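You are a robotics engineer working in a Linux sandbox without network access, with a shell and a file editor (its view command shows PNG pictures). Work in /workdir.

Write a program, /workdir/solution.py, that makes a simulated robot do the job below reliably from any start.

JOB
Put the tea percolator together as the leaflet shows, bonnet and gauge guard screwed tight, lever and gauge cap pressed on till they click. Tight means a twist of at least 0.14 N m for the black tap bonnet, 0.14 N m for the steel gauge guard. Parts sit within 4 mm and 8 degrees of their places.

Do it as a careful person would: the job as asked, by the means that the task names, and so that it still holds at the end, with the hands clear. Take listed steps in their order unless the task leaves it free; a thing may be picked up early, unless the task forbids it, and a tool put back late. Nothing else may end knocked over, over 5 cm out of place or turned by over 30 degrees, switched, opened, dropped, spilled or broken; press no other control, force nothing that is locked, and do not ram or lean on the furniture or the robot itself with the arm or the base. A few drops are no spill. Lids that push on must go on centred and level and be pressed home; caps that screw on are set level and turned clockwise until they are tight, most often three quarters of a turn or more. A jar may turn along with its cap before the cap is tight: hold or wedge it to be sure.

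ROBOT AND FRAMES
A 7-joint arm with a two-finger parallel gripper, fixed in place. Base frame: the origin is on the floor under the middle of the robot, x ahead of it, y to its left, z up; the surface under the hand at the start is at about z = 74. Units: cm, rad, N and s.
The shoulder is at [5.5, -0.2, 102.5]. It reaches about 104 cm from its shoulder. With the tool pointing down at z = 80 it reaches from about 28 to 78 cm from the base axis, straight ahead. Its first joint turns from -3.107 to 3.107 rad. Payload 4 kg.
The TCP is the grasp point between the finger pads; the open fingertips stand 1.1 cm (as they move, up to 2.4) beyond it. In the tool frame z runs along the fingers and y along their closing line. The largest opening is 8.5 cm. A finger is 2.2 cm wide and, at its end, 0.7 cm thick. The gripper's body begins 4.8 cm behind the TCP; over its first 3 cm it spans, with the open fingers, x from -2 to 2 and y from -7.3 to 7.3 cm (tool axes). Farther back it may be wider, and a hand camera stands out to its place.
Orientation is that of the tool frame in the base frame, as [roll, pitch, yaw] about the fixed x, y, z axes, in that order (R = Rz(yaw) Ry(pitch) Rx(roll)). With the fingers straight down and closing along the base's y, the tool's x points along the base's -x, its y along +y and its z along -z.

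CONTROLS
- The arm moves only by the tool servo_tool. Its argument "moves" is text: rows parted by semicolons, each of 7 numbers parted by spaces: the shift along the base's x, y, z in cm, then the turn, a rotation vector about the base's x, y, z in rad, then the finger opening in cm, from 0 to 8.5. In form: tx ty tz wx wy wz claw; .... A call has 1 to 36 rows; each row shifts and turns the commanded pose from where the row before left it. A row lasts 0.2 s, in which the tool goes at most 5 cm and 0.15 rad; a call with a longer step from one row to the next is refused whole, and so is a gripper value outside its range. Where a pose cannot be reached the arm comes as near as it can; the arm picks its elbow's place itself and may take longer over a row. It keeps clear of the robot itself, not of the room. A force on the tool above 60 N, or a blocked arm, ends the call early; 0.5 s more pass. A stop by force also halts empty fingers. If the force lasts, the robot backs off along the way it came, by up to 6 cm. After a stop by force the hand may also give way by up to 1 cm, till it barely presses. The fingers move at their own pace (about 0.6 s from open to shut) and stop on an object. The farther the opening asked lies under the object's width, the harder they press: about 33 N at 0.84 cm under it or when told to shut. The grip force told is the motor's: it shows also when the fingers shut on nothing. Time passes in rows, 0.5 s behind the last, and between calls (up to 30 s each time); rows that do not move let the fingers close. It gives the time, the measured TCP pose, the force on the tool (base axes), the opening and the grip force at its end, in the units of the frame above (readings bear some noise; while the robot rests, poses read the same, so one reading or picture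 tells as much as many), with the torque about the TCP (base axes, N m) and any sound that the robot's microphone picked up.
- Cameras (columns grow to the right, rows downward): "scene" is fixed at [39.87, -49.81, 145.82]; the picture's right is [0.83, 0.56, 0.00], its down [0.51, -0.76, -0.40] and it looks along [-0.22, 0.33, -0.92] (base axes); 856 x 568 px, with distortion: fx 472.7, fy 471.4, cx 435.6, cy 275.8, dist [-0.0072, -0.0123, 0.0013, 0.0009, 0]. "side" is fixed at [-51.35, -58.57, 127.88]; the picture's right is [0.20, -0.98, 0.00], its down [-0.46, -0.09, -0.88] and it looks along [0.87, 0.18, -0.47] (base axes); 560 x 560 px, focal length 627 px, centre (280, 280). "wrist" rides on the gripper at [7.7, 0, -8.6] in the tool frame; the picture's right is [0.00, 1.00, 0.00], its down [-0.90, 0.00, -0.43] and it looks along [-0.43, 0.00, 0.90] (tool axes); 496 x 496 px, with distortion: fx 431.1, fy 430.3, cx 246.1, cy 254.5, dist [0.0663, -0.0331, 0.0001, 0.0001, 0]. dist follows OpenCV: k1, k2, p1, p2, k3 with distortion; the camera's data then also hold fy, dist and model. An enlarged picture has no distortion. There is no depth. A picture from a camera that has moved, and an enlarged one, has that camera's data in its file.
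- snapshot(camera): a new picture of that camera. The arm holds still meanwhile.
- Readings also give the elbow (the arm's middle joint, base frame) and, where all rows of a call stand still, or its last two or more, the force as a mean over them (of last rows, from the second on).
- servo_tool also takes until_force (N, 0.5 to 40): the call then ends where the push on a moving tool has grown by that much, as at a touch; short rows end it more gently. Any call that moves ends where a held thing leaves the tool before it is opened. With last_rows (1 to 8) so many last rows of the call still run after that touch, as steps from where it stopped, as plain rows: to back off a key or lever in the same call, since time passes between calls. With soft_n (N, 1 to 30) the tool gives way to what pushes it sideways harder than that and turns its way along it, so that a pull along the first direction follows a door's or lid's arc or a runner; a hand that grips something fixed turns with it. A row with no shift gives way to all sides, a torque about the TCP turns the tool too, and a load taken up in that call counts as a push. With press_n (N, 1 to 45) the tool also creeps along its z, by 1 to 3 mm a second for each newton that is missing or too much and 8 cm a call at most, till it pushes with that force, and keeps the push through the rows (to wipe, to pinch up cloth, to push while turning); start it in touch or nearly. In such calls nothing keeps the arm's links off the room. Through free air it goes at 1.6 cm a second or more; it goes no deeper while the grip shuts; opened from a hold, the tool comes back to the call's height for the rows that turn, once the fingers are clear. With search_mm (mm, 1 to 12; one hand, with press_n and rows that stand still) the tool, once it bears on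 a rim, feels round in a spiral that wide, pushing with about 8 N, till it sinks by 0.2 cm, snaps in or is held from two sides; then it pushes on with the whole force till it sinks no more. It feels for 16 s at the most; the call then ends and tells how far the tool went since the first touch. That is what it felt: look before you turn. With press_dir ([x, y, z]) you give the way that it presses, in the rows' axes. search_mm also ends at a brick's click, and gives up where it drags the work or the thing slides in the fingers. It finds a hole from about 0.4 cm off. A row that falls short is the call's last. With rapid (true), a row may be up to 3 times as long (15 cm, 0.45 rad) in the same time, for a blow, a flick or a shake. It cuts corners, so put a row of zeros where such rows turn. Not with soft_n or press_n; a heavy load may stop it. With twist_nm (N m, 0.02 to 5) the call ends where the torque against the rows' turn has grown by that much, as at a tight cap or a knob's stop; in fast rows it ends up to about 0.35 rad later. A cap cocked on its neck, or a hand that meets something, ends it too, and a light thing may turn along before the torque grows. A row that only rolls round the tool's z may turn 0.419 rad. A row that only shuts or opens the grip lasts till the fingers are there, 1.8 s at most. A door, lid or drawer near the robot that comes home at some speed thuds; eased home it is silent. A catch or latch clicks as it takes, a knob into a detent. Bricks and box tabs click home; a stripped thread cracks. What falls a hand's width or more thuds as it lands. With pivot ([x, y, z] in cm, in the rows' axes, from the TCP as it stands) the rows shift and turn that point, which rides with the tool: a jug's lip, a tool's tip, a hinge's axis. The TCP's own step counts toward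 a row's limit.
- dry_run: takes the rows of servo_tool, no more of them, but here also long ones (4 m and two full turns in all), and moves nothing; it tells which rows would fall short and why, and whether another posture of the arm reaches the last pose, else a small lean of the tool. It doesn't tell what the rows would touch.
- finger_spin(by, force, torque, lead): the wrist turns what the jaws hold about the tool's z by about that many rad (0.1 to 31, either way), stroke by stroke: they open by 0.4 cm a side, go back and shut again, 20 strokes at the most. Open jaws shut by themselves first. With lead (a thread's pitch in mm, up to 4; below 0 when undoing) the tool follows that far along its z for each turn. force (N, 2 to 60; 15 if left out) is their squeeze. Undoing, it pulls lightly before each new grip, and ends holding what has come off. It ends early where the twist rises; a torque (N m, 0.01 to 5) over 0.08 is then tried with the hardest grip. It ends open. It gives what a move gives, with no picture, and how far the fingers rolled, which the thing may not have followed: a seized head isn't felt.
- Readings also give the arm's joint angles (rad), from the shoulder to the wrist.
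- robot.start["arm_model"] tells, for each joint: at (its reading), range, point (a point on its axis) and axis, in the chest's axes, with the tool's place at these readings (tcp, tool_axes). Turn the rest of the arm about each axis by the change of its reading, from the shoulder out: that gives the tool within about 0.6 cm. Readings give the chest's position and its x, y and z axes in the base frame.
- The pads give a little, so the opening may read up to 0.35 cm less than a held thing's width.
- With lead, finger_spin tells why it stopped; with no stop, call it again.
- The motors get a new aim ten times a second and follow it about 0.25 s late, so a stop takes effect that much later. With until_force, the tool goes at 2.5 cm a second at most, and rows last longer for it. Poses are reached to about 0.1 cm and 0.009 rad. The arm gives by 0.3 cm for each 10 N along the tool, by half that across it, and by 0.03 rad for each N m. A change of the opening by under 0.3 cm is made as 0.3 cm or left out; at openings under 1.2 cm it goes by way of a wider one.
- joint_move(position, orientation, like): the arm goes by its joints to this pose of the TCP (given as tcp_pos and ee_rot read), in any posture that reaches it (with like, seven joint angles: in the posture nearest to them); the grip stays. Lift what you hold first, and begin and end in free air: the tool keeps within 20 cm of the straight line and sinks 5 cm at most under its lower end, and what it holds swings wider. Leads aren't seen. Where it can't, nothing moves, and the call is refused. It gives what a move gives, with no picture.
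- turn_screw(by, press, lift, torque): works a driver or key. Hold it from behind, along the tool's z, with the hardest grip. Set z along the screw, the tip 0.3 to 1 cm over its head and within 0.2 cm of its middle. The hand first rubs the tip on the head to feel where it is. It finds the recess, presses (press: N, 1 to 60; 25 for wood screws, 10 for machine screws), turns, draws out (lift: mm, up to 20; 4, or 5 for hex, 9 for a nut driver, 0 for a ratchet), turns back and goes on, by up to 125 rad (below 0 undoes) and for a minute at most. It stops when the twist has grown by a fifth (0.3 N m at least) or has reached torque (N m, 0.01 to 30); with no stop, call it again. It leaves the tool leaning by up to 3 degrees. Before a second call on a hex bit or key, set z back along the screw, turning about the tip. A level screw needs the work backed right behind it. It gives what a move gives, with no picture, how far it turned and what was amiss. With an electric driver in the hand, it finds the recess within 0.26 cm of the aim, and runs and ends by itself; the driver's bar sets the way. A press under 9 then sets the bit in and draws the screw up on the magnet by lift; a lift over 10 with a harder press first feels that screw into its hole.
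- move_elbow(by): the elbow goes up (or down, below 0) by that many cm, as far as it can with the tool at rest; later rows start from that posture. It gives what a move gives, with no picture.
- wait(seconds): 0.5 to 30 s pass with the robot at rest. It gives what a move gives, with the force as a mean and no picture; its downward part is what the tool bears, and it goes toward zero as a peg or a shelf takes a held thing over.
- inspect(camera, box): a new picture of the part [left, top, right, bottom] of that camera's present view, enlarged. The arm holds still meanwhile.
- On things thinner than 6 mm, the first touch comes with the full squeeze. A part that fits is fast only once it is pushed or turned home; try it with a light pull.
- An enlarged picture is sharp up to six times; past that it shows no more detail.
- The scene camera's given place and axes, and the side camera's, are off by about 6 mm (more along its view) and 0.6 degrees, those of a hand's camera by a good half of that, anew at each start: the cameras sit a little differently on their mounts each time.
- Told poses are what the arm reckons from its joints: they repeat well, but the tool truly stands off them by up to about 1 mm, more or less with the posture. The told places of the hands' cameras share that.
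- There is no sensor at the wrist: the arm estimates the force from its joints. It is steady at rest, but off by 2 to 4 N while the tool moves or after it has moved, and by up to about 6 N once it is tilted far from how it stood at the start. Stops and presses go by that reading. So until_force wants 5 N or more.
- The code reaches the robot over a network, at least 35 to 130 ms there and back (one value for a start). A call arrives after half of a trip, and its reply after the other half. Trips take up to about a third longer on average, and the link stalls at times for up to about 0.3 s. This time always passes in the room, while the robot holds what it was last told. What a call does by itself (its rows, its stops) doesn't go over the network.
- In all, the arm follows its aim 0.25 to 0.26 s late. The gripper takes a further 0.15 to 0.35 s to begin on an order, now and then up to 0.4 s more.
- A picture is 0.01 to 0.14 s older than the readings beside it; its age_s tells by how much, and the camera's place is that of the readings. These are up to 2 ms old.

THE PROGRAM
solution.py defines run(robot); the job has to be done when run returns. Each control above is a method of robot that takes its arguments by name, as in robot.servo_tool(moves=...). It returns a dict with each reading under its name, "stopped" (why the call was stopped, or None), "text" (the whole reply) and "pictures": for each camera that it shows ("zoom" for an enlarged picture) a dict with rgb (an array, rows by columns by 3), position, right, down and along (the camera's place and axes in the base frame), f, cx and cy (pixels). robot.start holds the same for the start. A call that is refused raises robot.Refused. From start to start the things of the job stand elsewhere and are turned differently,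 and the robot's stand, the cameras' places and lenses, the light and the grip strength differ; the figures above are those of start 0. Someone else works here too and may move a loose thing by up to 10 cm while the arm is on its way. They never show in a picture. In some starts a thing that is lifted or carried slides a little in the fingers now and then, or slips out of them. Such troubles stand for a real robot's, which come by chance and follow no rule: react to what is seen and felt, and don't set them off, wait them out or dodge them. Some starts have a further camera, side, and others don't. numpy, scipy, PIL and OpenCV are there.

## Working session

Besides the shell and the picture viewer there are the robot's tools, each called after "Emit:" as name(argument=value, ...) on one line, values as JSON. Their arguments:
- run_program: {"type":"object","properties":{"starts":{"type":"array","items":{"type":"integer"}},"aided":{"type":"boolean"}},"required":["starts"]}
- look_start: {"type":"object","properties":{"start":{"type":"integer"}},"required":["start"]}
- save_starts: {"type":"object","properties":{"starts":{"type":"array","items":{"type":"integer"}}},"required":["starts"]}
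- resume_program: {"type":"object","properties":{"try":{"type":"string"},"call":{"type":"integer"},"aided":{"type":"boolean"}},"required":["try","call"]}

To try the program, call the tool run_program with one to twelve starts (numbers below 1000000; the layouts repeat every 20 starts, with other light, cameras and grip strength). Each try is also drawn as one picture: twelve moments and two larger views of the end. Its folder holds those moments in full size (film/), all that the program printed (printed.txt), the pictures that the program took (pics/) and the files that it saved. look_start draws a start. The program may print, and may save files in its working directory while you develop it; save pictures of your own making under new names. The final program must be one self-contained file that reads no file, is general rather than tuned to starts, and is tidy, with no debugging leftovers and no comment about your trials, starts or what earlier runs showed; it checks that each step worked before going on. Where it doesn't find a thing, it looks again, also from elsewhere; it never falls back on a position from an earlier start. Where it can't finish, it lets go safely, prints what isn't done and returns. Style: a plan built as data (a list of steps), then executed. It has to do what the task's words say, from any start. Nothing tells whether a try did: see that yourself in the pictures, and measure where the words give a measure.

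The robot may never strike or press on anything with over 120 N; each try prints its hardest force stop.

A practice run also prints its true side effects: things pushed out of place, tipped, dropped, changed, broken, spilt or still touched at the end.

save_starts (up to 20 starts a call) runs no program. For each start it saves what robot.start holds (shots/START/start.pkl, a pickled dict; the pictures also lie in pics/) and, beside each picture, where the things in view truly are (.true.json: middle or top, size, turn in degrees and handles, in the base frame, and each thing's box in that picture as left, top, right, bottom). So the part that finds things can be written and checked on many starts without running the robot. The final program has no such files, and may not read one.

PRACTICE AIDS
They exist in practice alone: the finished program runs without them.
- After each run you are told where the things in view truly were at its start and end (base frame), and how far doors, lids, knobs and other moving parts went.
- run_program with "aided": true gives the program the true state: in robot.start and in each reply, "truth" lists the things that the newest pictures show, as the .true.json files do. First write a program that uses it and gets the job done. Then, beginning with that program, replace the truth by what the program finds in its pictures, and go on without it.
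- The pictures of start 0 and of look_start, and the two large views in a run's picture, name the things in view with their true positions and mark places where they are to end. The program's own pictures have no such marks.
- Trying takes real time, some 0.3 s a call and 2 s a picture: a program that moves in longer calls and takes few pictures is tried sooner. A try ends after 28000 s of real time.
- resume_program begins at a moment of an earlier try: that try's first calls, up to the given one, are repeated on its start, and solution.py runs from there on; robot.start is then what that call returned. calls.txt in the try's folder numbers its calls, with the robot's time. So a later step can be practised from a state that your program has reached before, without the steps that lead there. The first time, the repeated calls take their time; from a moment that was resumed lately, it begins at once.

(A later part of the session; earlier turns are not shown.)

```bash
cd /workdir; ls; cat build.sh final.sh; ls runs | tail -20; for d in runs/056_start24*; do echo $d; grep -E "MOVED|leant|NUDGED" $d/log.txt | cut -c1-200 | head -8; done
```

```text
__pycache__
build.sh
dev
final.sh
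pics
runs
shots
solution.py
src
start0
#!/bin/bash
cd /workdir/src; cat a_base.py z_log.py b_shapes.py c_vision.py c2_search.py d_arm.py "$@" > ../solution.py; python3 -m py_compile ../solution.py
#!/bin/bash
cd /workdir/src; cat a_base.py b_shapes.py c_vision.py c2_search.py d_arm.py f_job.py | grep -v '#DEV$' | python3 -c "
import sys,re
s=sys.stdin.read().rstrip()+'\n'
s=re.sub(r'\n{4,}','\n\n\n',s)
s=re.sub(r'(?<!\n)\n\n(?=(class |def |@dataclass))','\n\n\n',s)
print(s,end='')" > ${1:-../solution.py}; python3 -m py_compile ${1:-../solution.py}
053_start241
053_start242
053_start243
053_start244
053_start245
053_start246
053_start247
053_start248
053_start249
054_start249
055_start240
055_start241
055_start242
055_start245
056_start234
056_start240
056_start241
056_start243
056_start245
056_start247
runs/056_start240
   #51 servo 14 {'until_force': 6} [ 18.32 -49.17  82.58] err [0.2  0.05 4.75] [-0.02  -0.01   0.005] F [-0.8, -1.4, -1.3] M [0.35, -0.15, 0.14] w 5.59 38.8 q [-1.13  1.2  -0.22  2.45 -0.63 -1.82 -0.1
   #52 servo 1  [ 18.32 -49.17  82.58] err [0. 0. 0.] [0. 0. 0.] F [-0.7, -1.4, -1.4] M [0.34, -0.15, 0.13] w 5.59 38.6 q [-1.13  1.2  -0.22  2.45 -0.63 -1.82 -0.13] t 97.2 | None ['mean force: [-0.75
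   #53 servo 4  [ 18.27 -49.12  82.38] err [-0.05  0.05 -0.2 ] [ 0.008  0.006 -0.001] F [-0.5, 0.5, -1.2] M [0.32, -0.25, 0.33] w 7.1 0.5 q [-1.13  1.2  -0.22  2.45 -0.63 -1.81 -0.12] t 98.8 | None ['
MOVED grey drip pan [18.3, -49.2, 79.4] 86.0 127 #53 -> [17.8, -47.6, 75.4] 84.0 180 #54
   #54 servo 4  [ 18.18 -49.09  87.18] err [-0.09  0.03 -0.2 ] [0.007 0.005 0.001] F [0.3, 0.6, -0.5] M [0.49, -0.14, 0.05] w 7.07 0.2 q [-1.15  1.03 -0.26  2.51 -0.65 -1.72 -0.06] t 100.2 | None ['th
runs/056_start241
MOVED grey drip pan [44.4, -15.1, 79.3] -70.0 128 #51 -> [44.6, -16.4, 75.4] -72.0 180 #52
runs/056_start243
MOVED grey drip pan [17.4, -56.7, 79.3] 105.0 128 #53 -> [17.0, -55.2, 75.4] 104.0 180 #54
runs/056_start245
runs/056_start247
MOVED grey drip pan [14.1, -52.9, 79.3] 105.0 129 #51 -> [13.7, -52.0, 75.4] 107.0 180 #52
MOVED steel gauge guard [3.6, -56.6, 78.9] -135.0 0 #90 -> [3.0, -56.6, 78.9] -130.0 0 #91
```

```bash
cd /workdir; wc -l src/*.py; cat src/f_job.py | head -420
```

```text
    83 src/a_base.py
   256 src/b_shapes.py
    90 src/c2_search.py
   283 src/c_vision.py
   205 src/d_arm.py
    39 src/e_common.py
    24 src/e_cup.py
    53 src/e_data.py
    28 src/e_drop.py
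    47 src/e_exp1.py
     8 src/e_exp2.py
    13 src/e_exp3.py
    22 src/e_exp4.py
    14 src/e_exp5.py
    22 src/e_exp6.py
    28 src/e_exp7.py
     6 src/e_flip.py
    27 src/e_flip2.py
     9 src/e_hang.py
    28 src/e_hook.py
    13 src/e_pan.py
    12 src/e_views.py
   872 src/f_job.py
    74 src/z_log.py
  2256 total

@dataclass
class Step:
    """One step of the leaflet. Heights are those of the part's foot over the table."""
    part: str
    socket: str             # the socket of the body that it goes into, if any
    guide: str              # the fitted part that it goes into or onto, if any
    mouth: float            # the height at which it meets its place
    seat: float             # the height at which it is home
    grip: float             # how far over its foot the fingertips are
    width: float            # its width there
    squeeze: float = .9     # how much narrower than that the fingers are told to shut
    finish: str = 'set'     # 'set', 'screw' or 'click'
    push: float = 0.        # the force with which it is pressed home
    collar: float = 0.      # for a part too slim to be tightened by its top: the height of its collar
    play: float = .35       # how far from its seat it may be seen once it is let go
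    sideways: bool = False  # whether it comes in from the side, under the tap


PLAN = [
    Step('drip pan', 'tap', '', 1.2, .8, .85, 5.6, play=.28, sideways=True),
    Step('valve cup', 'tap', '', 12.2, 10.2, 2.2, 1.94, .8),
    Step('plunger', '', 'valve cup', 13.2, 11, 3.2, .8, .6),
    Step('bonnet', 'tap', 'plunger', 14.4, 11.2, .6, 4, finish='screw'),
    Step('lever', '', 'plunger', 16.6, 14, 3.2, .98, finish='click', push=24),
    Step('seal', 'gauge', '', 11.85, 11.2, .85, 1.2, .55),
    Step('guard', 'gauge', '', 12.8, 10.8, 8, 2.06, finish='screw', collar=2.2),
    Step('tube', '', 'guard', 19.8, 12.8, 7.3, 1.2, .55),
    Step('cap', '', 'guard', 21.4, 18.9, .3, 2.8, finish='click', push=16),
    Step('stem', 'well', '', 8.9, 8, 10.8, 1),
    Step('basket', '', 'stem', 20.8, 15.5, 2, 1.8),
    Step('cover', '', 'stem', 20.8, 18.9, .9, 2.16),
    Step('lid', '', 'body', 22.5, 21.7, 3, 3.15, push=8),
]
# The flat ring round each socket: its place along the pipe, its radii and its height.
SOCKETS = {'tap': (TAP, 1.19, 1.595, 12.2), 'gauge': (GAUGE, .775, 1., 11.85), 'well': (POT, 2.89, 3.3, 8.9)}
TABLE, TRAY = 74., .4
THREAD, TURNS, STROKE = .6, 3, 5.4      # a thread's depth and turns; how far the wrist turns at a time
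TIGHT, HALT = .14, .4                   # N m: the twist that is asked for, and the one at which a turn is ended
SWIVEL = 2.7                            # the first joint's angle past which it may soon meet its stop
LEAN = 1.2                              # how far the hand may lean to turn a fallen part
ATTEMPTS = 10
DOWN = [0, 0, -1]


@dataclass
class Grip:
    """A way to hold a part: the tool's pose in the part's frame, the width held, and how awkward it is."""
    p: np.ndarray
    R: np.ndarray
    width: float
    cost: float = 0.

    @property
    def opening(self):
        return min(self.width + 1.6, 8.5)

    def on(self, thing):
        return thing.p + thing.R @ self.p, thing.R @ self.R


@dataclass
class Twists:
    """The arm's readings of the twist on a part. They are noisy, and have an offset that the idle ones tell."""
    idle: list
    taken: list = field(default_factory=list)

    def note(self, reply):
        self.taken.append(HALT if reply['stopped'] else min(reply['moment'][2] - np.median(self.idle), HALT))

    def tight(self):
        """Whether the last readings show more than the twist that is asked for, beyond their noise."""
        return any(np.mean(self.taken[-n:]) > TIGHT + .26 / np.sqrt(n) for n in (4, 12, 24) if n <= len(self.taken))


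def grips(step):
    """The ways to hold an upright part. The pan is held near an end, with the hand leaning clear of the tap."""
    tip, ways = fingertip(step.width), []
    if step.sideways:
        for end, out, lean in product((1, -1), (3.6, 4., 4.4), np.radians([10, 14, 18, 24, 30])):
            p = 0, end * (out + tip * np.sin(lean)), step.grip + tip * np.cos(lean) + 1.1 * np.sin(lean)
            ways.append(Grip(np.array(p), tool(-end * np.pi / 2, -lean), step.width))
        return ways
    turns = range(0, 360, 15) if SHAPES[step.part].round else (90, 270)
    for azimuth, lean in product(np.radians(turns), np.radians([0, 10, -10, 17, -17, 24, -24, 32, -32])):
        R = tool(azimuth, lean)
        p = (step.grip + .7 * abs(np.sin(lean))) * UP - R @ (.4 * np.sign(lean), 0, tip)
        ways.append(Grip(p, R, step.width, 1.2 * abs(lean)))
    return ways


def leaning_grips(thing, side, angle, cost):
    """The ways, the best first, to hold a fallen part so that it can be turned by `angle`, rising from `side`."""
    (spine, radii), skin, ways = thing.shape.spine(), thing.skin(), []
    spine, ends = thing.p + spine @ thing.R.T, (np.eye(3), raising(side, angle))
    shares = [share for share in (.33, .42, .5, .58, .67) if max(share, 1 - share) * angle < LEAN] if angle else [0]
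    spots = np.linspace(spine[0], spine[-1], 11)
    for share, flip, spot, past in product(shares, (0, 1), spots, (-.4, -.25, -.1, .3, .8)):
        R = tool(side + flip * np.pi, (1 - 2 * flip) * share * angle)
        tips = spot + past * R[:, 2]
        x, _, z = ((spine - tips) @ R).T
        covered = radii[(np.abs(x) < 1.1) & (z < 0) & (z > -3.4)]
        width = 2 * covered.max(initial=0)
        contact = .1 * np.sum(covered > max(width / 2 - .17, 0))
        if contact < .65 or width > 7:
            continue
        p = tips - fingertip(width) * R[:, 2]
        gaps = np.array([Q[2] @ p - (skin @ Q[2]).min() - hand_depths(Q @ R, width) for Q in ends])
        if gaps.min() > .12 and gaps[:, 12:].min() > 2.2 and room(skin, p, R, width + 1.6) > .35:
            worth = .5 * min(contact, 1.8) + .5 * min(gaps.min(), .6) - .8 * share
            ways.append(Grip(thing.local(p), thing.R.T @ R, width, cost - worth))
    return sorted(ways, key=lambda grip: grip.cost)


def raising(side, angle):
    """The turn that raises what points to `side`."""
    return turn(turn(side * UP) @ (0, -angle, 0))


def turnings(thing):
    """How a fallen part can be turned: the side that rises, the angle, and the cost of what is left undone.

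    From its top it is turned onto its side. A stubby one that is turned most of the way settles by itself,
    and so does the pan once it is raised past the vertical. One that is hemmed in is first moved as it lies.
    """
    shape, side = thing.shape, heading(thing.R[:, 2])
    if isinstance(shape, Pan):
        angles = [(0, 5), (1.9, 0)] if thing.tilt > 2.1 else [(0, 5)]
        return [(heading(end * thing.R[:, 1]), angle, cost) for end in (1, -1) for angle, cost in angles]
    if thing.tilt > 2.1:
        sides = [side] if thing.tilt < 3 else np.radians(range(0, 360, 30))
        return [(side, angle, cost) for side in sides for angle, cost in ((thing.tilt - np.pi / 2, 0), (0, 5))]
    full = [(side, thing.tilt), (side + np.pi, np.pi - thing.tilt)] if shape.reversible else [(side, thing.tilt)]
    shorts = [(0, 0), (.35, 2.5)] if shape.height < 3.5 * shape.radius else [(0, 0)]
    return [(side, angle - short, cost) for side, angle in full for short, cost in shorts] + [(side, 0, 5)]


def at_rest(thing):
    """A part's measured pose, set plumb where it nearly is, and onto the tray or the table where it is near them."""
    if thing.shape.reversible and thing.tilt > 2.1:
        thing = thing.moved(spin=np.pi * thing.R[:, 0])
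    plumb = np.pi * round(thing.tilt / np.pi)
    if abs(thing.tilt - plumb) * thing.shape.reach < .25:
        thing = thing.tipped_to(plumb)
    height = thing.bottom - TABLE
    return thing.moved((TRAY * (height > TRAY / 2) - height) * UP) if height < 1.6 * TRAY else thing


def unstopped(reply):
    if reply['stopped']:
        raise Trouble('it has slipped out' if 'left the tool' in reply['stopped'] else 'the arm is stopped on its way')


class Job:
    def __init__(self, robot):
        self.robot, self.arm = robot, Arm(robot)
        self.loose, self.fitted = {}, {}    # the things whose pose is known
        self.traces = {}                    # for each part the poses to try first if it is lost
        self.views = []                     # places on the table, each with how it was viewed and how it looked
        self.fallen = set()                 # the parts that have left the fingers and may lie in any way
        self.lost = set()                   # the parts for which a search was in vain
        self.bumps = []                     # points at which the fingers met something
        self.bench = []                     # free places on the tray
        self.held = self.grip = self.origin = None
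        self.wary = False                   # whether the hand feels its way down

    @property
    def body(self):
        return self.fitted['body']

    # Getting about

    def things(self, but=None):
        return [thing for name, thing in {**self.loose, **self.fitted}.items() if name != but]

    def obstacles(self, near, but=None):
        points = np.vstack([thing.skin() for thing in self.things(but)] + self.bumps)
        return points[np.linalg.norm((points - near)[:, :2], axis=1) < 16 + .8 * (points[:, 2] - TABLE)]

    def cruise(self):
        """The TCP's height at which the hand and what it holds pass over everything."""
        top = max([TABLE + RIM] + [thing.p[2] + thing.shape.height for thing in self.things()])
        return top + 3.5 + max(2.4, np.linalg.norm(self.held.p) if self.held else 0)

    def go(self, p, R=None, **options):
        unstopped(self.arm.move(p, R, **options))

    def unwind(self, p, R):
        """Brings a shoulder that has swivelled round back to its usual posture, high over p. Gives whether it could."""
        arm, height = self.arm, self.cruise() + 8
        LOG.say('JUMP', p, arm.p, arm.q)  #DEV
        self.go(arm.within_reach(np.r_[arm.p[:2], height], arm.R))
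        return arm.jump(arm.within_reach(np.r_[p[:2], height], R), R)

    def travel_over(self, p, R, opening=None):
        """Goes up, and round the base to a place over p."""
        arm, height = self.arm, self.cruise()
        if arm.p[2] < height - .5:
            self.go(arm.within_reach(np.r_[arm.p[:2], height], arm.R))
        arm.opening = arm.opening if opening is None else opening
        over = arm.within_reach(np.r_[p[:2], max(p[2], height)], R)
        unstopped(arm.swing(over, R))
        if not arm.at(over, R):
            if not self.unwind(p, R):
                raise Trouble('the arm cannot get there')
        elif abs(arm.q[0]) > SWIVEL:
            self.unwind(p, R)

    def descend(self, p, R):
        care = dict(step=1, until_force=18) if self.wary else {}
        if np.linalg.norm(self.arm.p - p) > .3:
            self.go(p, R, **care)
        if np.linalg.norm(self.arm.p - p) > .4:
            self.arm.rebase()
            self.go(p, R, **care)
        if not self.arm.at(p, R):
            raise Trouble('the arm does not get there')

    def travel(self, p, R, opening=None):
        self.travel_over(p, R, opening)
        self.descend(p, R)

    def look_down(self, point, height):
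        p, R = self.arm.overhead(np.r_[point[:2], TABLE + height])
        self.travel(self.arm.within_reach(p, R), R, 8.5)

    def look_at(self, point, azimuth):
        """Goes close over a point, with the camera on the side `azimuth`."""
        points, R = self.obstacles(point), tool(azimuth)
        p = self.arm.within_reach(point + 9 * UP, R)
        if np.linalg.norm(self.body.local(p)[:2]) < 7:
            p[2] = max(p[2], TABLE + RIM + 6)
        opening = 8.5 if room(points, p, R, 8.5) > 1.2 else 4
        while min(room(points, p + rise * UP, R, opening) for rise in (0, 3, 6)) < 1.2:
            p = p + .5 * UP
        self.travel(p, R, opening)

    # Finding the body and the places on it

    def find_body(self):
        rim = circle(7.6, RIM - .1, 240)
        scene = Shot(self.robot.snapshot(camera='scene')['pictures']['scene'])
        guesses = [self.body.p] if self.fitted else []
        guesses += [p for p, _, _ in Area([scene], (40, 0), 60, .2).candidates(rim, TABLE, 1)]
        for guess in guesses + [turn(azimuth * UP) @ (50, 0, 0) for azimuth in (0, -.7, .7, -1.4, 1.4)]:
            for _ in range(2):
                self.look_down(guess * (1 - 7 / np.hypot(*guess[:2])), 46)
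                shot = self.arm.snapshot()
                (p, _, score), = Area([shot], shot.eye, 22, .08).candidates(rim, TABLE, 1)
                moved, guess = np.linalg.norm((p - guess)[:2]), p
                if moved < 4 or score < .5:
                    break
            poses = [Thing(BODY, p, turn(yaw * UP)) for yaw in np.radians(np.arange(0, 360, 1.5))]
            shares = [shot.match(placed(BODY.edges, body.p, body.R), 2)[2].mean() for body in poses]
            body, share = find_near([shot], poses[np.argmax(shares)], .2, self.things('body'), spin=.03)
            LOG.say('body', score, max(shares), np.sort(shares)[-12], share, body.p, np.degrees(heading(body.R[:, 0])))  #DEV
            if score > .5 and share > .35:
                before = self.fitted.setdefault('body', body)
                for name, thing in self.fitted.items():
                    self.fitted[name] = Thing(thing.shape, body.p + body.R @ before.local(thing.p),
                                              body.R @ before.R.T @ thing.R)
                return
        raise Trouble('the body is not found')

    def check_body(self):
        """Makes sure that the body still stands there, if the held part is slim enough to see it past."""
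        if self.held.shape.radius < 2.5:
            shot, others = self.arm.snapshot(), self.things('body') + [self.held_thing()]
            LOG.say('moved?', len(seen_edges(self.body, shot, others)), find_near([shot], self.body, .4, others)[1])  #DEV
            if len(seen_edges(self.body, shot, others)) > 80 and find_near([shot], self.body, .4, others)[1] < .38:
                raise Trouble('the body is not seen where it was')

    def measure(self, step):
        """Looks at the step's place from two sides. Gives where the part is to enter and where it is to end."""
        arm, guide, outline, entries, ends = self.arm, self.fitted.get(step.guide), [], [], []
        if step.socket:
            along, inner, outer, height = SOCKETS[step.socket]
            ring = top = self.body.p + self.body.R @ (along, 0, height)
            outline += list(top + circle(outer, 0)[:, :3])
        if guide:
            top = guide.p + guide.shape.height * UP
            outline += [point for point in guide.skin() if point[2] > top[2] - 4]
        for side in (1, -1):
            self.look_at(top, heading(side * self.body.R[:, 1]))
            shot = arm.zoom(outline, .9)
            if step.socket:
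                ends.append(find_ring([shot], ring, inner, outer, .7))
            if guide:
                found, share = find_near([shot], guide, .6, self.things(step.guide))
                LOG.say('guide', step.guide, found.p, found.p - guide.p, share)  #DEV
                if share < .3:
                    raise Trouble(f'the {step.guide} is not seen in its place')
                entries.append(found.p)
        entries, ends = entries or ends, ends or entries
        LOG.say('bias', step.part, (ends[1] - ends[0]) / 2 @ arm.R, (entries[1] - entries[0]) / 2 @ arm.R, 'mean', np.mean(entries, 0), np.mean(ends, 0), 'true', LOG.site(self.body.local(ends[0])[0]))  #DEV
        if max(np.linalg.norm(a - b) for a, b in (entries, ends)) > (.5 if self.views else .9):
            raise Trouble('its place is not seen clearly')
        if not self.views:
            arm.swivel_camera(ends[1], (ends[0] - ends[1]) / 2)
        return [np.r_[np.mean(found, 0)[:2], TABLE] for found in (entries, ends)]

    # Finding the parts

    def missing(self):
        return [step.part for step in PLAN if step.part not in self.loose and step.part not in self.fitted]

    def view(self, centre, across):
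        """Pictures of the table round a place, from two points above it on a line at this angle to the arm."""
        shots, way = [], turn((self.arm.outward(centre) + across) * UP)[:, 0]
        for offset in (4, -7):
            self.look_down(centre + offset * way, 44)
            shots.append(self.arm.panorama())
        return shots

    def trays(self):
        return [self.body.p + self.body.R @ (4, y, 0) for y in (-28, 28)]

    def spot(self, name, areas):
        """Notes where an upright part stands, if the areas show it. The tube is sought in the plunger's block."""
        if name != 'tube':
            score, thing = best(area.find(SHAPES[name], TABLE + TRAY, self.things()) for area in areas)
        elif 'plunger' in self.loose:
            hole = self.loose['plunger'].p
            score, thing = best(Area(area.shots, hole, HOLES + 2, area.step).find(
                SHAPES[name], TABLE + TRAY, self.things(), lambda p: abs(np.linalg.norm(p - hole) - HOLES) < .5)
                for area in areas)
        else:
            return
        LOG.say('found', name, score, thing and thing.p, LOG.error(name, thing))  #DEV
        if score > (.33 if name == 'tube' else .42):
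            self.loose[name], self.traces[name] = thing, [thing]

    def spot_all(self, areas):
        """The large parts first, since they hide the small ones; the tube last."""
        sizes = {name: SHAPES[name].radius + SHAPES[name].height / 4 for name in self.missing()}
        for name in sorted(sizes, key=lambda name: (name == 'tube', -sizes[name])):
            self.spot(name, areas)

    def survey(self):
        """Finds the parts that stand upright on the trays beside the body."""
        views = [(centre, 0., self.view(centre, 0.)) for centre in self.trays()]
        self.spot_all([Area([copy(shot) for shot in shots], centre, 25, .08) for centre, _, shots in views])
        if self.missing():
            self.spot_all([Area(self.view(centre, np.pi / 2), centre, 25, .08) for centre in self.trays()])
        self.views = views
        if 'plunger' in self.loose and 'tube' in self.loose:
            a, b = self.loose['plunger'].p, self.loose['tube'].p
            self.bumps += list(placed(BLOCK, (a + b) / 2, turn(heading(b - a) * UP))[:, :3])

    def close_shots(self, guess, half):
        """Close pictures of a place from three sides, or from those that the hand can get to."""
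        shots, top = [], np.r_[guess.middle[:2], guess.skin()[:, 2].max()]
        for side in 0, 2.1, -2.1:
            try:
                self.look_at(top, self.arm.outward(top) + side)
                shots.append(self.arm.zoom(guess.middle, half))
            except Trouble as why:
                print(f'a look is left out: {why}')
        return shots

    def scrutinise(self, name, guess, span, turned=True):
        """Looks closely for a part, `turned` in any way or else as guessed. Gives its pose, if it is there."""
        half, others = guess.shape.reach + span, self.things()
        shots = self.close_shots(guess, half)
        if len(shots) < 2:
            return None
        if turned:
            found = find_anyhow(guess.shape, shots, np.r_[guess.middle[:2], guess.bottom], half, others)
            found = [(score, thing) for score, thing in found if -.6 < thing.bottom - TABLE < 3.4]
        else:
            thing, share = find_free(shots, guess.moved(.8 * UP), span, 1.4, others)
            found = [(share * colour_match(thing, shots, others), thing)]
        doubt = .03 if name in self.fallen else .3
        weighed = [(score - doubt * (thing.tilt > .6), score, thing) for score, thing in found]
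        _, score, thing = best(weighed + [(0., 0., None)])
        LOG.say('close', name, turned, [(round(s, 2), round(np.degrees(t.tilt))) for s, t in found[:6]], thing and thing.middle, LOG.error(name, thing))  #DEV
        if thing: LOG.draw(shots, [placed(seen_edges(thing, s, self.things()), thing.p, thing.R) for s in shots], 'close')  #DEV
        return at_rest(thing) if score > .45 else None

    def hunches(self, name):
        """Where a lost part may be: where the table has changed, the nearest places first, then anywhere."""
        last = self.traces.get(name, [self.body])[0].middle
        around = [self.body.p + self.body.R @ (x, y, 0) for x, y in product((18, -14), (0, -24, 24))]
        views = sorted(self.views, key=lambda view: np.linalg.norm(view[0] - last))
        for centre, across, earlier in views + [(centre, np.pi / 2, []) for centre in [last] + self.trays() + around]:
            floor, shots = np.r_[centre[:2], TABLE + TRAY], self.view(centre, across)
            for shot, old in zip(shots, earlier):
                shot.earlier = old
            found = find_anyhow(SHAPES[name], shots, floor, 22, self.things())
            LOG.say('wide', name, bool(earlier), [(round(s, 2), np.round(t.middle, 1).tolist()) for s, t in found[:4]], LOG.true(name) and LOG.true(name)['centre'])  #DEV
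            yield from [thing for score, thing in found if score > max(.3, .6 * found[0][0])]

    def search(self, name):
        """Looks for a part that has been moved or has fallen. Gives its pose, or None.

        The pan's slats look like its ends, so a guess at its pose is not trusted.
        """
        tried = []
        for guess in self.traces.get(name, []):
            thing = self.scrutinise(name, guess, .8, isinstance(guess.shape, Pan))
            if thing and np.linalg.norm(thing.middle - guess.middle) > 2.5:
                thing = self.scrutinise(name, thing, 1.5)
            if thing:
                return thing
        for guess in self.hunches(name):
            if len(tried) < 12 and all(np.linalg.norm(guess.middle - place) > 1.5 for place in tried):
                tried.append(guess.middle)
                thing = self.scrutinise(name, guess, 1.5)
                if thing:
                    return thing
        return None

    def check_neighbours(self):
        """Forgets the loose parts that the hand camera should show but does not."""
        shot, known = self.arm.snapshot(), len(self.loose)
        for name, thing in list(self.loose.items()):
            others = self.things(name)
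            if shot.unhidden(thing.skin()[::3]).mean() > .8 and len(seen_edges(thing, shot, others)) > 30:
                found, share = find_near([shot], thing, .4, others)
                LOG.say('neighbour', name, share, colour_match(found, [shot], others), LOG.error(name, found))  #DEV
```

```bash
cd /workdir; sed -n 420,872p src/f_job.py
```

```text
                LOG.say('neighbour', name, share, colour_match(found, [shot], others), LOG.error(name, found))  #DEV
                if share * colour_match(found, [shot], others) < .15:
                    del self.loose[name]
        if len(self.loose) < known:
            raise Trouble('something has been moved')

    def examine(self, name, thing, span, rise=.01):
        """Takes a close picture of a thing. Gives its pose and how well it shows."""
        shot, others = self.arm.zoom(thing.skin(), span + .3), self.things(name)
        found, share = find_near([shot], thing, span, others, rise, 1e-4 if thing.shape.round else .05)
        LOG.say('examine', name, found.p, found.p - thing.p, np.degrees(heading(found.R[:, 0])), share, 1, LOG.error(name, found))  #DEV
        LOG.draw([shot], [placed(seen_edges(found, shot, others), found.p, found.R)], name)  #DEV
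        return found, share

    # Taking a part

    def merit(self, p, R, opening, points, wanted):
        """How good a pose is: room round the hand, above it and under the arm, and a wrist that is not wound up."""
        if self.arm.stretch(p + 7 * UP, R) > .98 or cdist(self.arm.span(p, R), points).min(initial=9) < 5:
            return -20.
        wrist = abs(self.arm.winding(p, R))
        space = min(room(points, p + rise * UP, R, opening) for rise in (0, 4, 8))
        return min(space, wanted) - .05 * wrist - 3 * (wrist > 2.6) - 20 * (space < -.1)

    def choose(self, name, ways):
        """Of the grips, each with its goals, the grip and goal that leave the hand most room at both ends."""
        thing, known, chosen = self.loose[name], {}, (-10., None, None)
        here, there = self.obstacles(thing.p, name), self.obstacles(ways[0][1][0].p, name)

        def placing(grip, goal):
            p, R = grip.on(goal)
            key = tuple(np.round(np.r_[p, R.ravel(), grip.width], 2))
            if key not in known:
                known[key] = self.merit(p, R, grip.width + 1, there, .8)
            return known[key] - .03 * np.linalg.norm(turn_between(thing.R, goal.R))

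        takings = [(self.merit(*grip.on(thing), grip.opening, here, 1.2) - grip.cost, grip, goals)
                   for grip, goals in ways]
        for taking, grip, goals in ranked(takings):
            if taking + .8 > chosen[0] and self.arm.posture(*grip.on(thing)) is not None:
                for score, goal in ranked((taking + placing(grip, goal), goal) for goal in goals)[:8]:
                    if score > chosen[0] and self.arm.posture(*grip.on(goal)) is not None:
                        chosen = score, grip, goal
        _, grip, goal = chosen
        if not grip:
            raise Stuck('the hand cannot get at it')
        LOG.say('choose', name, grip.cost, grip.p, grip.width, *[(round(np.degrees(heading(np.cross(grip.on(e)[1][:, 1], -UP)))), round(np.degrees(np.arcsin(grip.on(e)[1][2, 0])))) for e in (thing, goal)], self.merit(*grip.on(thing), grip.opening, here, 1.2), self.merit(*grip.on(goal), grip.width + 1, there, .8))  #DEV
        return grip, goal

    def holding(self):
        return self.grip.width / 2 < self.arm.width < self.grip.width + .4 and self.arm.reply['gripper_force'] > 2

    def grasp(self, step, thing, grip, least=.3):
        """Comes down round a part and, if `least` of its outline still fits, grips it and lifts it a little."""
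        arm, name = self.arm, step.part
        self.traces[name], self.grip = [thing], grip
        del self.loose[name]
        if arm.move(*grip.on(thing), step=1, rest=1, until_force=10)['stopped']:
            tips = [arm.p + arm.R @ (0, side * (grip.opening / 2 + .5), fingertip(grip.opening)) for side in (1, -1)]
            rise = arm.p[2] + .35 - grip.on(thing)[0][2]
            if rise > .8:
                self.bumps += tips
                raise Trouble('the fingers meet something')
            thing = thing.moved(max(rise, 0) * UP)
            arm.move(*grip.on(thing))
        arm.settle(*grip.on(thing))
        if self.examine(name, thing, .3, .1)[1] < least:
            raise Trouble('it is not between the fingers')
        arm.move(opening=grip.width - step.squeeze, rest=4)
        if not self.holding():
            raise Trouble('it is not in the fingers')
        self.held, self.origin = Thing(thing.shape, (thing.p - arm.p) @ arm.R * (1, 0, 1), arm.R.T @ thing.R), thing
        if thing.tilt > .5:
            self.held = Thing(thing.shape, (thing.p - arm.p) @ arm.R, self.held.R)
        LOG.held = name  #DEV
        self.lift(3)

    def lift(self, height):
        if self.arm.move(self.arm.aim_p + height * UP, step=1.5, until_force=15)['stopped']:
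            self.arm.move(rest=3)
            if self.holding():
                self.held = None
                raise Trouble('it is caught')
            raise Trouble('it has slipped out')

    def ways(self, step, seat):
        """The grips of an upright part, each with the poses in which the part may end.

        A round part may end at any turn, another in line with the body, and end for end only if need be.
        """
        thing = self.loose[step.part]
        if thing.shape.round:
            turns = [turn(yaw * UP) @ thing.tipped_to(0).R for yaw in np.radians(range(0, 360, 15))]
            return [(grip, [Thing(thing.shape, seat, R) for R in turns]) for grip in grips(step)]
        goal = Thing(thing.shape, seat, self.body.R).moved(spin=np.pi * UP * (self.body.R[:, 0] @ thing.R[:, 0] < 0))
        return [(replace(grip, cost=grip.cost + yaw), [goal.moved(spin=yaw * UP)])
                for grip in grips(step) for yaw in (0, np.pi)]

    def take(self, step, end):
        """Takes an upright part. Gives the pose in which it is to end."""
        name, thing = step.part, self.loose[step.part]
        try:
            grip, goal = self.choose(name, self.ways(step, end + step.seat * UP))
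        except Stuck:
            self.stand_up(step)
            raise Trouble('it was hemmed in and has been set aside') from None
        p, R = grip.on(thing)
        self.travel_over(p, R, grip.opening)
        self.check_neighbours()
        self.descend(np.r_[p[:2], thing.p[2] + thing.shape.height + 7], R)
        found, share = self.examine(name, thing, .7)
        if share < .33:
            del self.loose[name]
            raise Trouble('it is not where it was')
        under_tap = step.sideways and np.linalg.norm(found.p - goal.p) < 5
        self.grasp(step, found, grip, 0 if under_tap else share * (.55 if self.wary else .75))
        return goal

    def check_grip(self, step, least=.25):
        """Makes sure that the part is still held, and follows it if it has slid in the fingers by at `least`."""
        if not self.holding():
            raise Trouble('it has slipped out')
        arm, held = self.arm, self.held_thing()
        shot = arm.zoom(held.skin(), 1.5)
        found, share = find_held(shot, held, self.things())
        t = LOG.true(step.part)  #DEV
        LOG.say('in hand', step.part, (found.p - held.p) @ arm.R, np.degrees(turn_between(held.R, found.R)) @ arm.R[:, 1], share, 'true offset', t and (t['centre'] - held.middle) @ arm.R, t and t['tilt'], 'w', arm.width, arm.reply['gripper_force'])  #DEV
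        LOG.held_at(shot, step.part, held)  #DEV
        LOG.draw([shot], [placed(seen_edges(found, shot), found.p, found.R)], 'held')  #DEV
        if share > .3 and np.linalg.norm(found.p - held.p) > least:
            print('SLID', step.part, np.round((found.middle - held.middle) @ arm.R, 2), t and np.round((t['centre'] - held.middle) @ arm.R, 2), t and t['tilt'], '#', LOG.n)  #DEV
            self.held = Thing(held.shape, (found.p - arm.p) @ arm.R, arm.R.T @ found.R)

    # Setting a part down

    def pose_for(self, p, R):
        """The tool's pose that puts the held part's foot at p, turned by R."""
        R = R @ self.held.R.T
        return p - R @ self.held.p, R

    def held_thing(self):
        return Thing(self.held.shape, self.arm.p + self.arm.R @ self.held.p, self.arm.R @ self.held.R)

    def level(self):
        """The height of the held part's foot over the table."""
        return self.held_thing().p[2] - TABLE

    def open_hand(self, margin=1.):
        self.arm.move(opening=max(self.arm.opening, self.grip.width + margin), rest=3)
        self.held = None

    def put_down(self, step, place):
        p, R = self.pose_for(place.p, place.R)
        self.travel(p + 4 * UP, R)
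        self.check_grip(step)
        p, R = self.pose_for(place.p, place.R)
        self.arm.move(p - 1.5 * UP, R, step=.4, until_force=6)
        self.relax()
        self.open_hand(1.4)
        LOG.held = None  #DEV
        self.traces[step.part] = [place]
        self.go(self.arm.p + 5 * UP, step=1.5)

    def stand_up(self, step):
        """Sets a fallen or hemmed-in part on the bench, turned toward its foot as far as the hand can."""
        name, thing, ways = step.part, self.loose[step.part], []
        bench = self.bench[:1] if thing.shape.squat else self.bench
        free = [p for p in bench if all(np.hypot(*(self.obstacles(p, name) - p).T[:2]) > thing.shape.radius + 1)]
        options = turnings(thing) if free else []
        for side, angle, cost in options:
            yaws = np.radians(range(0, 360, 20) if angle else range(40, 320, 20))
            turned = [Thing(thing.shape, thing.p, turn(yaw * UP) @ raising(side, angle) @ thing.R) for yaw in yaws]
            goals = [goal.moved(p - np.r_[goal.middle[:2], goal.bottom]) for goal in turned for p in free]
            ways += [(grip, goals) for grip in leaning_grips(thing, side, angle, cost)[:300 // len(options)]]
        if not ways:
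            raise Stuck('it cannot be picked up as it lies')
        grip, goal = self.choose(name, ways)
        p, R = grip.on(thing)
        self.travel(p + 6 * UP, R, grip.opening)
        self.grasp(step, thing, grip)
        self.put_down(step, goal)

    # Fitting a part

    def way_out(self, R):
        """The way from under the tap toward the hand, for the held pan turned by R."""
        way = self.pose_for(np.zeros(3), R)[0] * (1, 1, 0)
        return 9 * way / np.linalg.norm(way)

    def feel(self, p, R):
        """Moves slowly, and no farther where something is in the way."""
        self.arm.move(p, R, step=1, rest=1, until_force=8)
        if np.linalg.norm(self.arm.p - p) > 1:
            raise Trouble('it meets something on its way')

    def carry(self, step, goal, entry):
        """Brings the held part to just over its place. The pan comes in from the side, under the tap."""
        p, aside = entry + (step.mouth + .4) * UP, self.way_out(goal.R) if step.sideways else 0
        if np.linalg.norm(self.held_thing().p - p) > 7:
            over, R = self.pose_for(p + aside + (6 if step.sideways else 3.5) * UP, goal.R)
            self.travel_over(over, R)
            self.check_body()
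            self.descend(over, R)
            self.check_grip(step)
            if step.sideways:
                self.feel(*self.pose_for(p + aside, goal.R))
        self.feel(*self.pose_for(p, goal.R))

    def press(self, force):
        self.arm.move(rest=8, press_n=force, press_dir=DOWN)
        self.relax()

    def relax(self):
        """Takes back the push that the arm still exerts."""
        self.arm.aim_p = self.arm.p - .03 * max(self.arm.force[2] - 1.5, 0) * UP
        self.arm.move(self.arm.p)

    def lower(self, step, goal, entry, end):
        """Lowers the part into its place. Where it stands on the edge it is lifted and tried a little aside."""
        arm, stop = self.arm, step.seat + THREAD * (step.finish == 'screw')
        gentle = step.squeeze < .9 and not step.guide
        depth = stop - (.1 if gentle else .7)
        for x, y in (0, 0), (.15, 0), (-.15, 0), (0, .15), (0, -.15), (.35, 0), (-.35, 0):
            aside = tool(heading(arm.R[:, 0])) @ (x, y, 0)
            start = entry + aside + (step.mouth + .4) * UP
            if x or y:
                self.lift(step.mouth + .4 - self.level())
            arm.settle(*self.pose_for(start, goal.R))
            touched = arm.move(arm.aim_p + end + aside + depth * UP - start, step=.3, until_force=6)['stopped']
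            LOG.say('touch', step.part, self.held_thing().p - end, stop)  #DEV
            if self.level() > stop + .15 or not self.holding():
                self.check_grip(step, .1)
            if not (touched or gentle):
                raise Trouble('its seat is not felt')
            if self.level() > stop + .15:
                self.press(11)
                LOG.say('NUDGED', step.part, self.held_thing().p - end, stop)  #DEV
            if self.level() < stop + (.9 if step.finish == 'click' else .22):
                return
        raise Trouble('it does not go in')

    def click(self, step):
        for force in step.push, 1.4 * step.push:
            self.press(force)
            LOG.say('pressed', step.part, self.held_thing().p - TABLE * UP, self.arm.heard)  #DEV
            if any('snap' in sound or 'click' in sound for sound in self.arm.heard):
                return
        raise Trouble('it does not click')

    def roll(self, angle, swing, drop=0., **options):
        """Turns the hand clockwise about the vertical while it sinks by `drop`. Gives the angle that it went."""
        arm, before, n = self.arm, heading(self.arm.R[:, 0]), int(np.ceil(abs(angle) / swing))
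        arm.send([[0, 0, -drop / n, 0, 0, -angle / n, arm.opening]] * n, **options)
        return angle / 2 + wrap(before - heading(arm.R[:, 0]) - angle / 2)

    def regrip(self, step, tips, azimuth):
        """Lets go of a part on its thread and grips it again, upright, with the fingertips at `tips`."""
        arm, p = self.arm, tips + fingertip(step.width) * UP
        arm.move(opening=step.width + .9, rest=3)
        if arm.R[2, 2] > -.998:
            arm.move(p + .3 * UP, tool(heading(arm.R[:, 0])))
        angle = arm.winding(p, arm.R) - wrap(azimuth - arm.outward(p))
        if abs(angle) > .02:
            self.roll(angle, .41)
        arm.move(p, tool(azimuth), step=2)
        arm.settle(p, tool(azimuth))
        arm.move(opening=0, rest=3)
        if arm.width < step.width / 2:
            raise Trouble('it has fallen off its thread')

    def screw(self, step, end):
        """Spins the part down its thread stroke by stroke, then turns it slowly until the twist stays high."""
        arm, full, turned, twists = self.arm, TURNS * 2 * np.pi, 0., Twists([self.arm.reply['moment'][2]])

        def tips(angle):
            return end + (step.seat + step.grip + THREAD * max(1 - angle / full, 0)) * UP

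        square = arm.R[2, 2] < -.998 and arm.p[2] - fingertip(step.width) - tips(0)[2] < .2
        left = arm.winding(arm.p, arm.R) + STROKE / 2 if square else 0
        for _ in range(70):
            if left < .3:
                self.regrip(step, tips(turned), arm.outward(end) + STROKE / 2)
                twists.idle.append(arm.reply['moment'][2])
                left = STROKE
            free = turned < full - 1.2
            angle = min(left, full - .9 - turned) if free else .3
            got = self.roll(angle, .3 if free else .05, (tips(turned) - tips(turned + angle))[2], twist_nm=HALT)
            turned, left = turned + got, 0 if free and got < .3 else left - got
            if not free:
                twists.note(arm.reply)
            elif not arm.reply['stopped']:
                twists.idle.append(arm.reply['moment'][2])
            LOG.say('stroke', got, twists.taken[-1] if twists.taken else np.median(twists.idle), turned / 2 / np.pi, arm.p[2] - tips(full)[2] - fingertip(step.width), arm.reply['gripper_force'])  #DEV
            if step.collar and (turned > full + 1 or twists.tight()):
                return self.tighten_by_collar(step, end, Twists(twists.idle))
            if turned > full - .5 and twists.tight():
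                return
        raise Stuck('it jams on its thread' if turned < full - .5 else 'it does not get tight')

    def tighten_by_collar(self, step, end, twists):
        """Reaches down a slim part and presses on its collar while turning it."""
        facing = heading(-self.body.R[:, 0]) + .45
        self.regrip(step, end + (step.seat + step.grip) * UP, facing)
        for _ in range(14):
            self.regrip(step, end + (step.seat + step.collar) * UP, facing)
            self.arm.move(rest=8, press_n=26)
            for _ in range(4):
                self.roll(.2, .05, twist_nm=HALT, press_n=26)
                twists.note(self.arm.reply)
            LOG.say('hard', np.round(twists.taken[-4:], 2).tolist(), self.arm.p - end)  #DEV
            self.relax()
            if twists.tight():
                return
        raise Stuck('it does not get tight')

    def release(self, step, goal):
        """Lets go of a part and makes sure that it sits in its place."""
        arm, name = self.arm, step.part
        self.open_hand()
        self.fitted[name], self.traces[name] = goal, [goal]
        if step.sideways:
            self.go(arm.aim_p + 1.5 * UP)
            self.go(arm.aim_p + np.r_[(arm.p - goal.p)[:2] * 1.8, 2])
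        else:
            self.go(np.r_[arm.aim_p[:2], goal.p[2] + goal.shape.height + 6])
        across = arm.R[:, 0] @ self.body.R[:, 1]
        if step.sideways or (step.socket == 'gauge' and abs(across) < .9):
            self.look_at(goal.p + goal.shape.height * UP, heading(np.copysign(1, across) * self.body.R[:, 1]))
        if step.sideways:
            found, share = self.examine(name, self.examine(name, goal, 6)[0], .5, .3)
        else:
            found, share = self.examine(name, goal, .5)
        LOG.held = None  #DEV
        LOG.say('released', name, np.linalg.norm(found.p - goal.p), share)  #DEV
        if step.finish == 'set' and (share < .25 or np.linalg.norm(found.p - goal.p) > step.play):
            del self.fitted[name]
            raise Trouble('it is not seen in its place')
        self.fitted[name] = found if share > .25 else goal

    def prepare(self, step):
        """Makes sure that the loose parts' places are known, and that the step's part stands on its foot."""
        for name in self.missing():
            if name == step.part or name not in self.lost:
                thing = self.search(name)
                if thing:
                    self.loose[name], self.traces[name] = thing, [thing]
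                else:
                    self.lost.add(name)
        if step.part not in self.loose:
            raise Stuck('it is not found')
        if not self.bench:
            pan = self.loose['drip pan']
            self.bench = [np.r_[(pan.p + y * pan.R[:, 1])[:2], TABLE + TRAY] for y in (0, -3, 3)]
        if 'drip pan' in self.fitted and len(self.views) < 3:
            front = self.body.p + self.body.R @ (GAUGE + 1, 0, 0)
            self.views.append((front, np.pi / 2, self.view(front, np.pi / 2)))
        for _ in range(5):
            if self.loose[step.part].tilt < .6:
                return
            self.stand_up(step)
            found = self.scrutinise(step.part, self.traces[step.part][0], 3)
            if not found:
                raise Trouble('it has rolled away')
            self.loose[step.part] = found
        raise Stuck('it does not stay on its foot')

    def perform(self, step):
        self.prepare(step)
        entry, end = self.measure(step)
        thing = self.loose[step.part]
        if step.finish == 'set' and not step.push and np.linalg.norm(thing.p - end - step.seat * UP) < .8 * step.play:
            self.fitted[step.part] = self.loose.pop(step.part)
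            return
        goal = self.take(step, end)
        self.carry(step, goal, entry)
        self.arm.heard.clear()
        self.lower(step, goal, entry, end)
        if step.finish == 'screw':
            self.screw(step, end)
        elif step.finish == 'click':
            self.click(step)
        elif step.push:
            self.press(step.push)
        self.release(step, goal)

    def let_go(self, step, put_back):
        """Frees the hand after trouble: what it holds goes back to where it came from."""
        arm = self.arm
        arm.move(rest=3)
        try:
            if put_back and self.held and self.holding():
                self.lift(max(step.mouth + 1 - self.level(), .5))
                held = self.held_thing()
                if step.sideways and np.linalg.norm(self.body.local(held.p) - (TAP, 0, 0)) < 9:
                    self.feel(arm.p + self.way_out(held.R), arm.R)
                self.put_down(step, self.origin)
        except Trouble as why:
            print(f'{step.part}: {why}')
            if self.held and self.holding():
                arm.move(np.r_[arm.p[:2], TABLE], step=.5, until_force=6)
        if self.held:
            last = self.held_thing()
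            self.fallen.add(step.part)
            if last.p[2] > TABLE + step.seat - 1 and abs(self.body.local(last.middle)[1]) < 2:
                self.traces[step.part].insert(0, Thing(last.shape, np.r_[last.p[:2], TABLE + step.seat], last.R))
            print('DROPPED', step.part, np.round(self.arm.p, 1), self.arm.heard, '#', LOG.n)  #DEV
        LOG.held = None  #DEV
        if self.grip:
            self.open_hand(1.6)
        arm.move(arm.p + 4 * UP)

    def do(self, step):
        for attempt in range(ATTEMPTS):
            LOG.say('STEP', step.part, attempt, 'real', time.time() - LOG.t0)  #DEV
            try:
                if attempt and abs(self.arm.q[2]) > 1.2:
                    self.unwind(self.arm.p, self.arm.R)
                if attempt or not self.views:
                    self.find_body()
                if not self.views:
                    self.measure(step)
                    self.survey()
                return self.perform(step)
            except (Trouble, ValueError, cv2.error) as why:
                print(f'{step.part}: {why}; trying again')
                LOG.say('TROUBLE', why, '#', LOG.n)  #DEV
                self.wary = True
                self.let_go(step, True)
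                if step.part in self.fitted:
                    return
        raise Stuck('it keeps going wrong')

    def run(self):
        for _ in range(4):
            if self.arm.calibrate():
                break
            self.arm.move(self.arm.p + (5, 3, 1), turn(.4 * UP) @ self.arm.R)
        for number, step in enumerate(PLAN):
            try:
                self.do(step)
            except (Stuck, Trouble) as why:
                print(f'{step.part}: {why}. Not done:', ', '.join(rest.part for rest in PLAN[number:]))
                self.let_go(step, False)
                break
        self.arm.move(self.arm.within_reach(np.r_[self.arm.p[:2], self.cruise() + 4], self.arm.R))


def run(robot):
    robot = LOG.wrap(robot)  #DEV
    job = Job(robot)  #DEV
    job.run()  #DEV
    return LOG.final(job)  #DEV
    Job(robot).run()
```

```bash
cd /workdir; for d in 240 243 247; do echo == $d; grep -nE "STEP|TROUBLE|NUDGED|MOVED|released|HOOK|hook" runs/056_start$d/log.txt | cut -c1-170 | head -20; done; grep -nE "^ +#(8[6-9]|9[0-2]) " runs/056_start247/log.txt | cut -c1-230; cat src/e_flip.py src/e_flip2.py
```

```text
== 240
4:STEP drip pan 0 real 5.413
48:MOVED grey drip pan [18.3, -49.2, 79.4] 86.0 127 #53 -> [17.8, -47.6, 75.4] 84.0 180 #54
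146:released drip pan 0.135 0.771
== 243
4:STEP drip pan 0 real 4.809
48:MOVED grey drip pan [17.4, -56.7, 79.3] 105.0 128 #53 -> [17.0, -55.2, 75.4] 104.0 180 #54
145:released drip pan 0.1 0.751
== 247
4:STEP drip pan 0 real 5.188
46:MOVED grey drip pan [14.1, -52.9, 79.3] 105.0 129 #51 -> [13.7, -52.0, 75.4] 107.0 180 #52
83:MOVED steel gauge guard [3.6, -56.6, 78.9] -135.0 0 #90 -> [3.0, -56.6, 78.9] -130.0 0 #91
143:released drip pan 0.2 0.783
78:   #86 servo 23  [ 11.56 -52.39 103.66] err [-0.31 -0.04 -0.01] [-0.011  0.018  0.003] F [-2.1, 5.7, -1.2] M [-0.28, 0.01, -1.17] w 5.6 22.5 q [-2.09  1.19 -0.98  0.68 -0.15  1.94 -1.33] t 188.6
79:   #87 servo 5  [ 11.88 -55.71  86.69] err [-0.36 -0.02 -0.02] [-0.01   0.009  0.004] F [-2.3, 5.5, 0.5] M [-0.4, 0.05, -0.78] w 5.6 22.8 q [-2.02  1.46 -0.91  0.56 -0.03  1.86 -1.13] t 190.2
81:   #89 servo 14 {'until_force': 6} [ 11.81 -55.74  82.92] err [-0.43 -0.05  1.71] [-0.009  0.01   0.003] F [-2.0, 4.7, 2.1] M [-0.44, 0.09, -0.83] w 5.6 22.4 q [-2.01  1.52 -0.88  0.54 -0.02  1.84 -1.09] t 193.2 | stopped in ro
82:   #90 servo 1  [ 11.81 -55.75  82.92] err [ 0.   -0.01  0.  ] [0. 0. 0.] F [-2.1, 4.7, 2.3] M [-0.45, 0.09, -0.82] w 5.6 22.6 q [-2.01  1.52 -0.88  0.53 -0.02  1.84 -1.09] t 194.0
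84:   #91 servo 4  [ 11.84 -55.75  82.93] err [ 0.03 -0.01  0.01] [-0.002  0.009 -0.001] F [-2.2, 4.6, 0.0] M [-0.34, -0.06, -0.88] w 7.04 0.1 q [-2.01  1.51 -0.88  0.54 -0.02  1.83 -1.09] t 195.8 | None ['mean force: [-2.16, 4.65
85:   #92 servo 4  [ 11.87 -55.75  87.99] err [ 0.03 -0.    0.06] [-0.003  0.011 -0.001] F [-1.4, 5.4, -1.2] M [-0.25, -0.12, -0.83] w 7.04 0.0 q [-2.02  1.43 -0.89  0.57 -0.06  1.86 -1.14] t 197.1


del PLAN[1:]
_missing = Job.missing
ALL = list(SHAPES)
Job.missing = lambda self: [n for n in ALL if n not in self.loose and n not in self.fitted]


_prepare = Job.prepare
def prepare(self, step):
    if not hasattr(self, 'flipped') and step.part == 'drip pan':
        _prepare(self, step)
        self.flipped = True
        rng = np.random.default_rng(int(abs(self.body.p[0] * 1e4)))
        pan = self.loose['drip pan']
        self.loose['drip pan'] = pan.moved(spin=np.pi * pan.R[:, 0])
        bench, choose = self.bench, self.choose
        k = rng.integers(18)
        def pick(name, ways):
            for j in range(18):
                try:
                    return choose(name, [(g, [goals[(k + 7 * j) % 18]]) for g, goals in ways if g.cost < 3])
                except Stuck:
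                    pass
        self.choose = pick; globals()['LEAN'] = 1.3
        try:
            self.stand_up(step)
        finally:
            del self.choose; globals()['LEAN'] = 1.2
        self.fallen.add('drip pan')
        print('FLIPPED #', LOG.n)
    _prepare(self, step)
Job.prepare = prepare
```

```bash
cd /workdir; cp -r src dev/src_ctx11; ./build.sh f_job.py; tail -8 solution.py
```

```text
def run(robot):
    robot = LOG.wrap(robot)  #DEV
    job = Job(robot)  #DEV
    job.run()  #DEV
    return LOG.final(job)  #DEV
    Job(robot).run()
```

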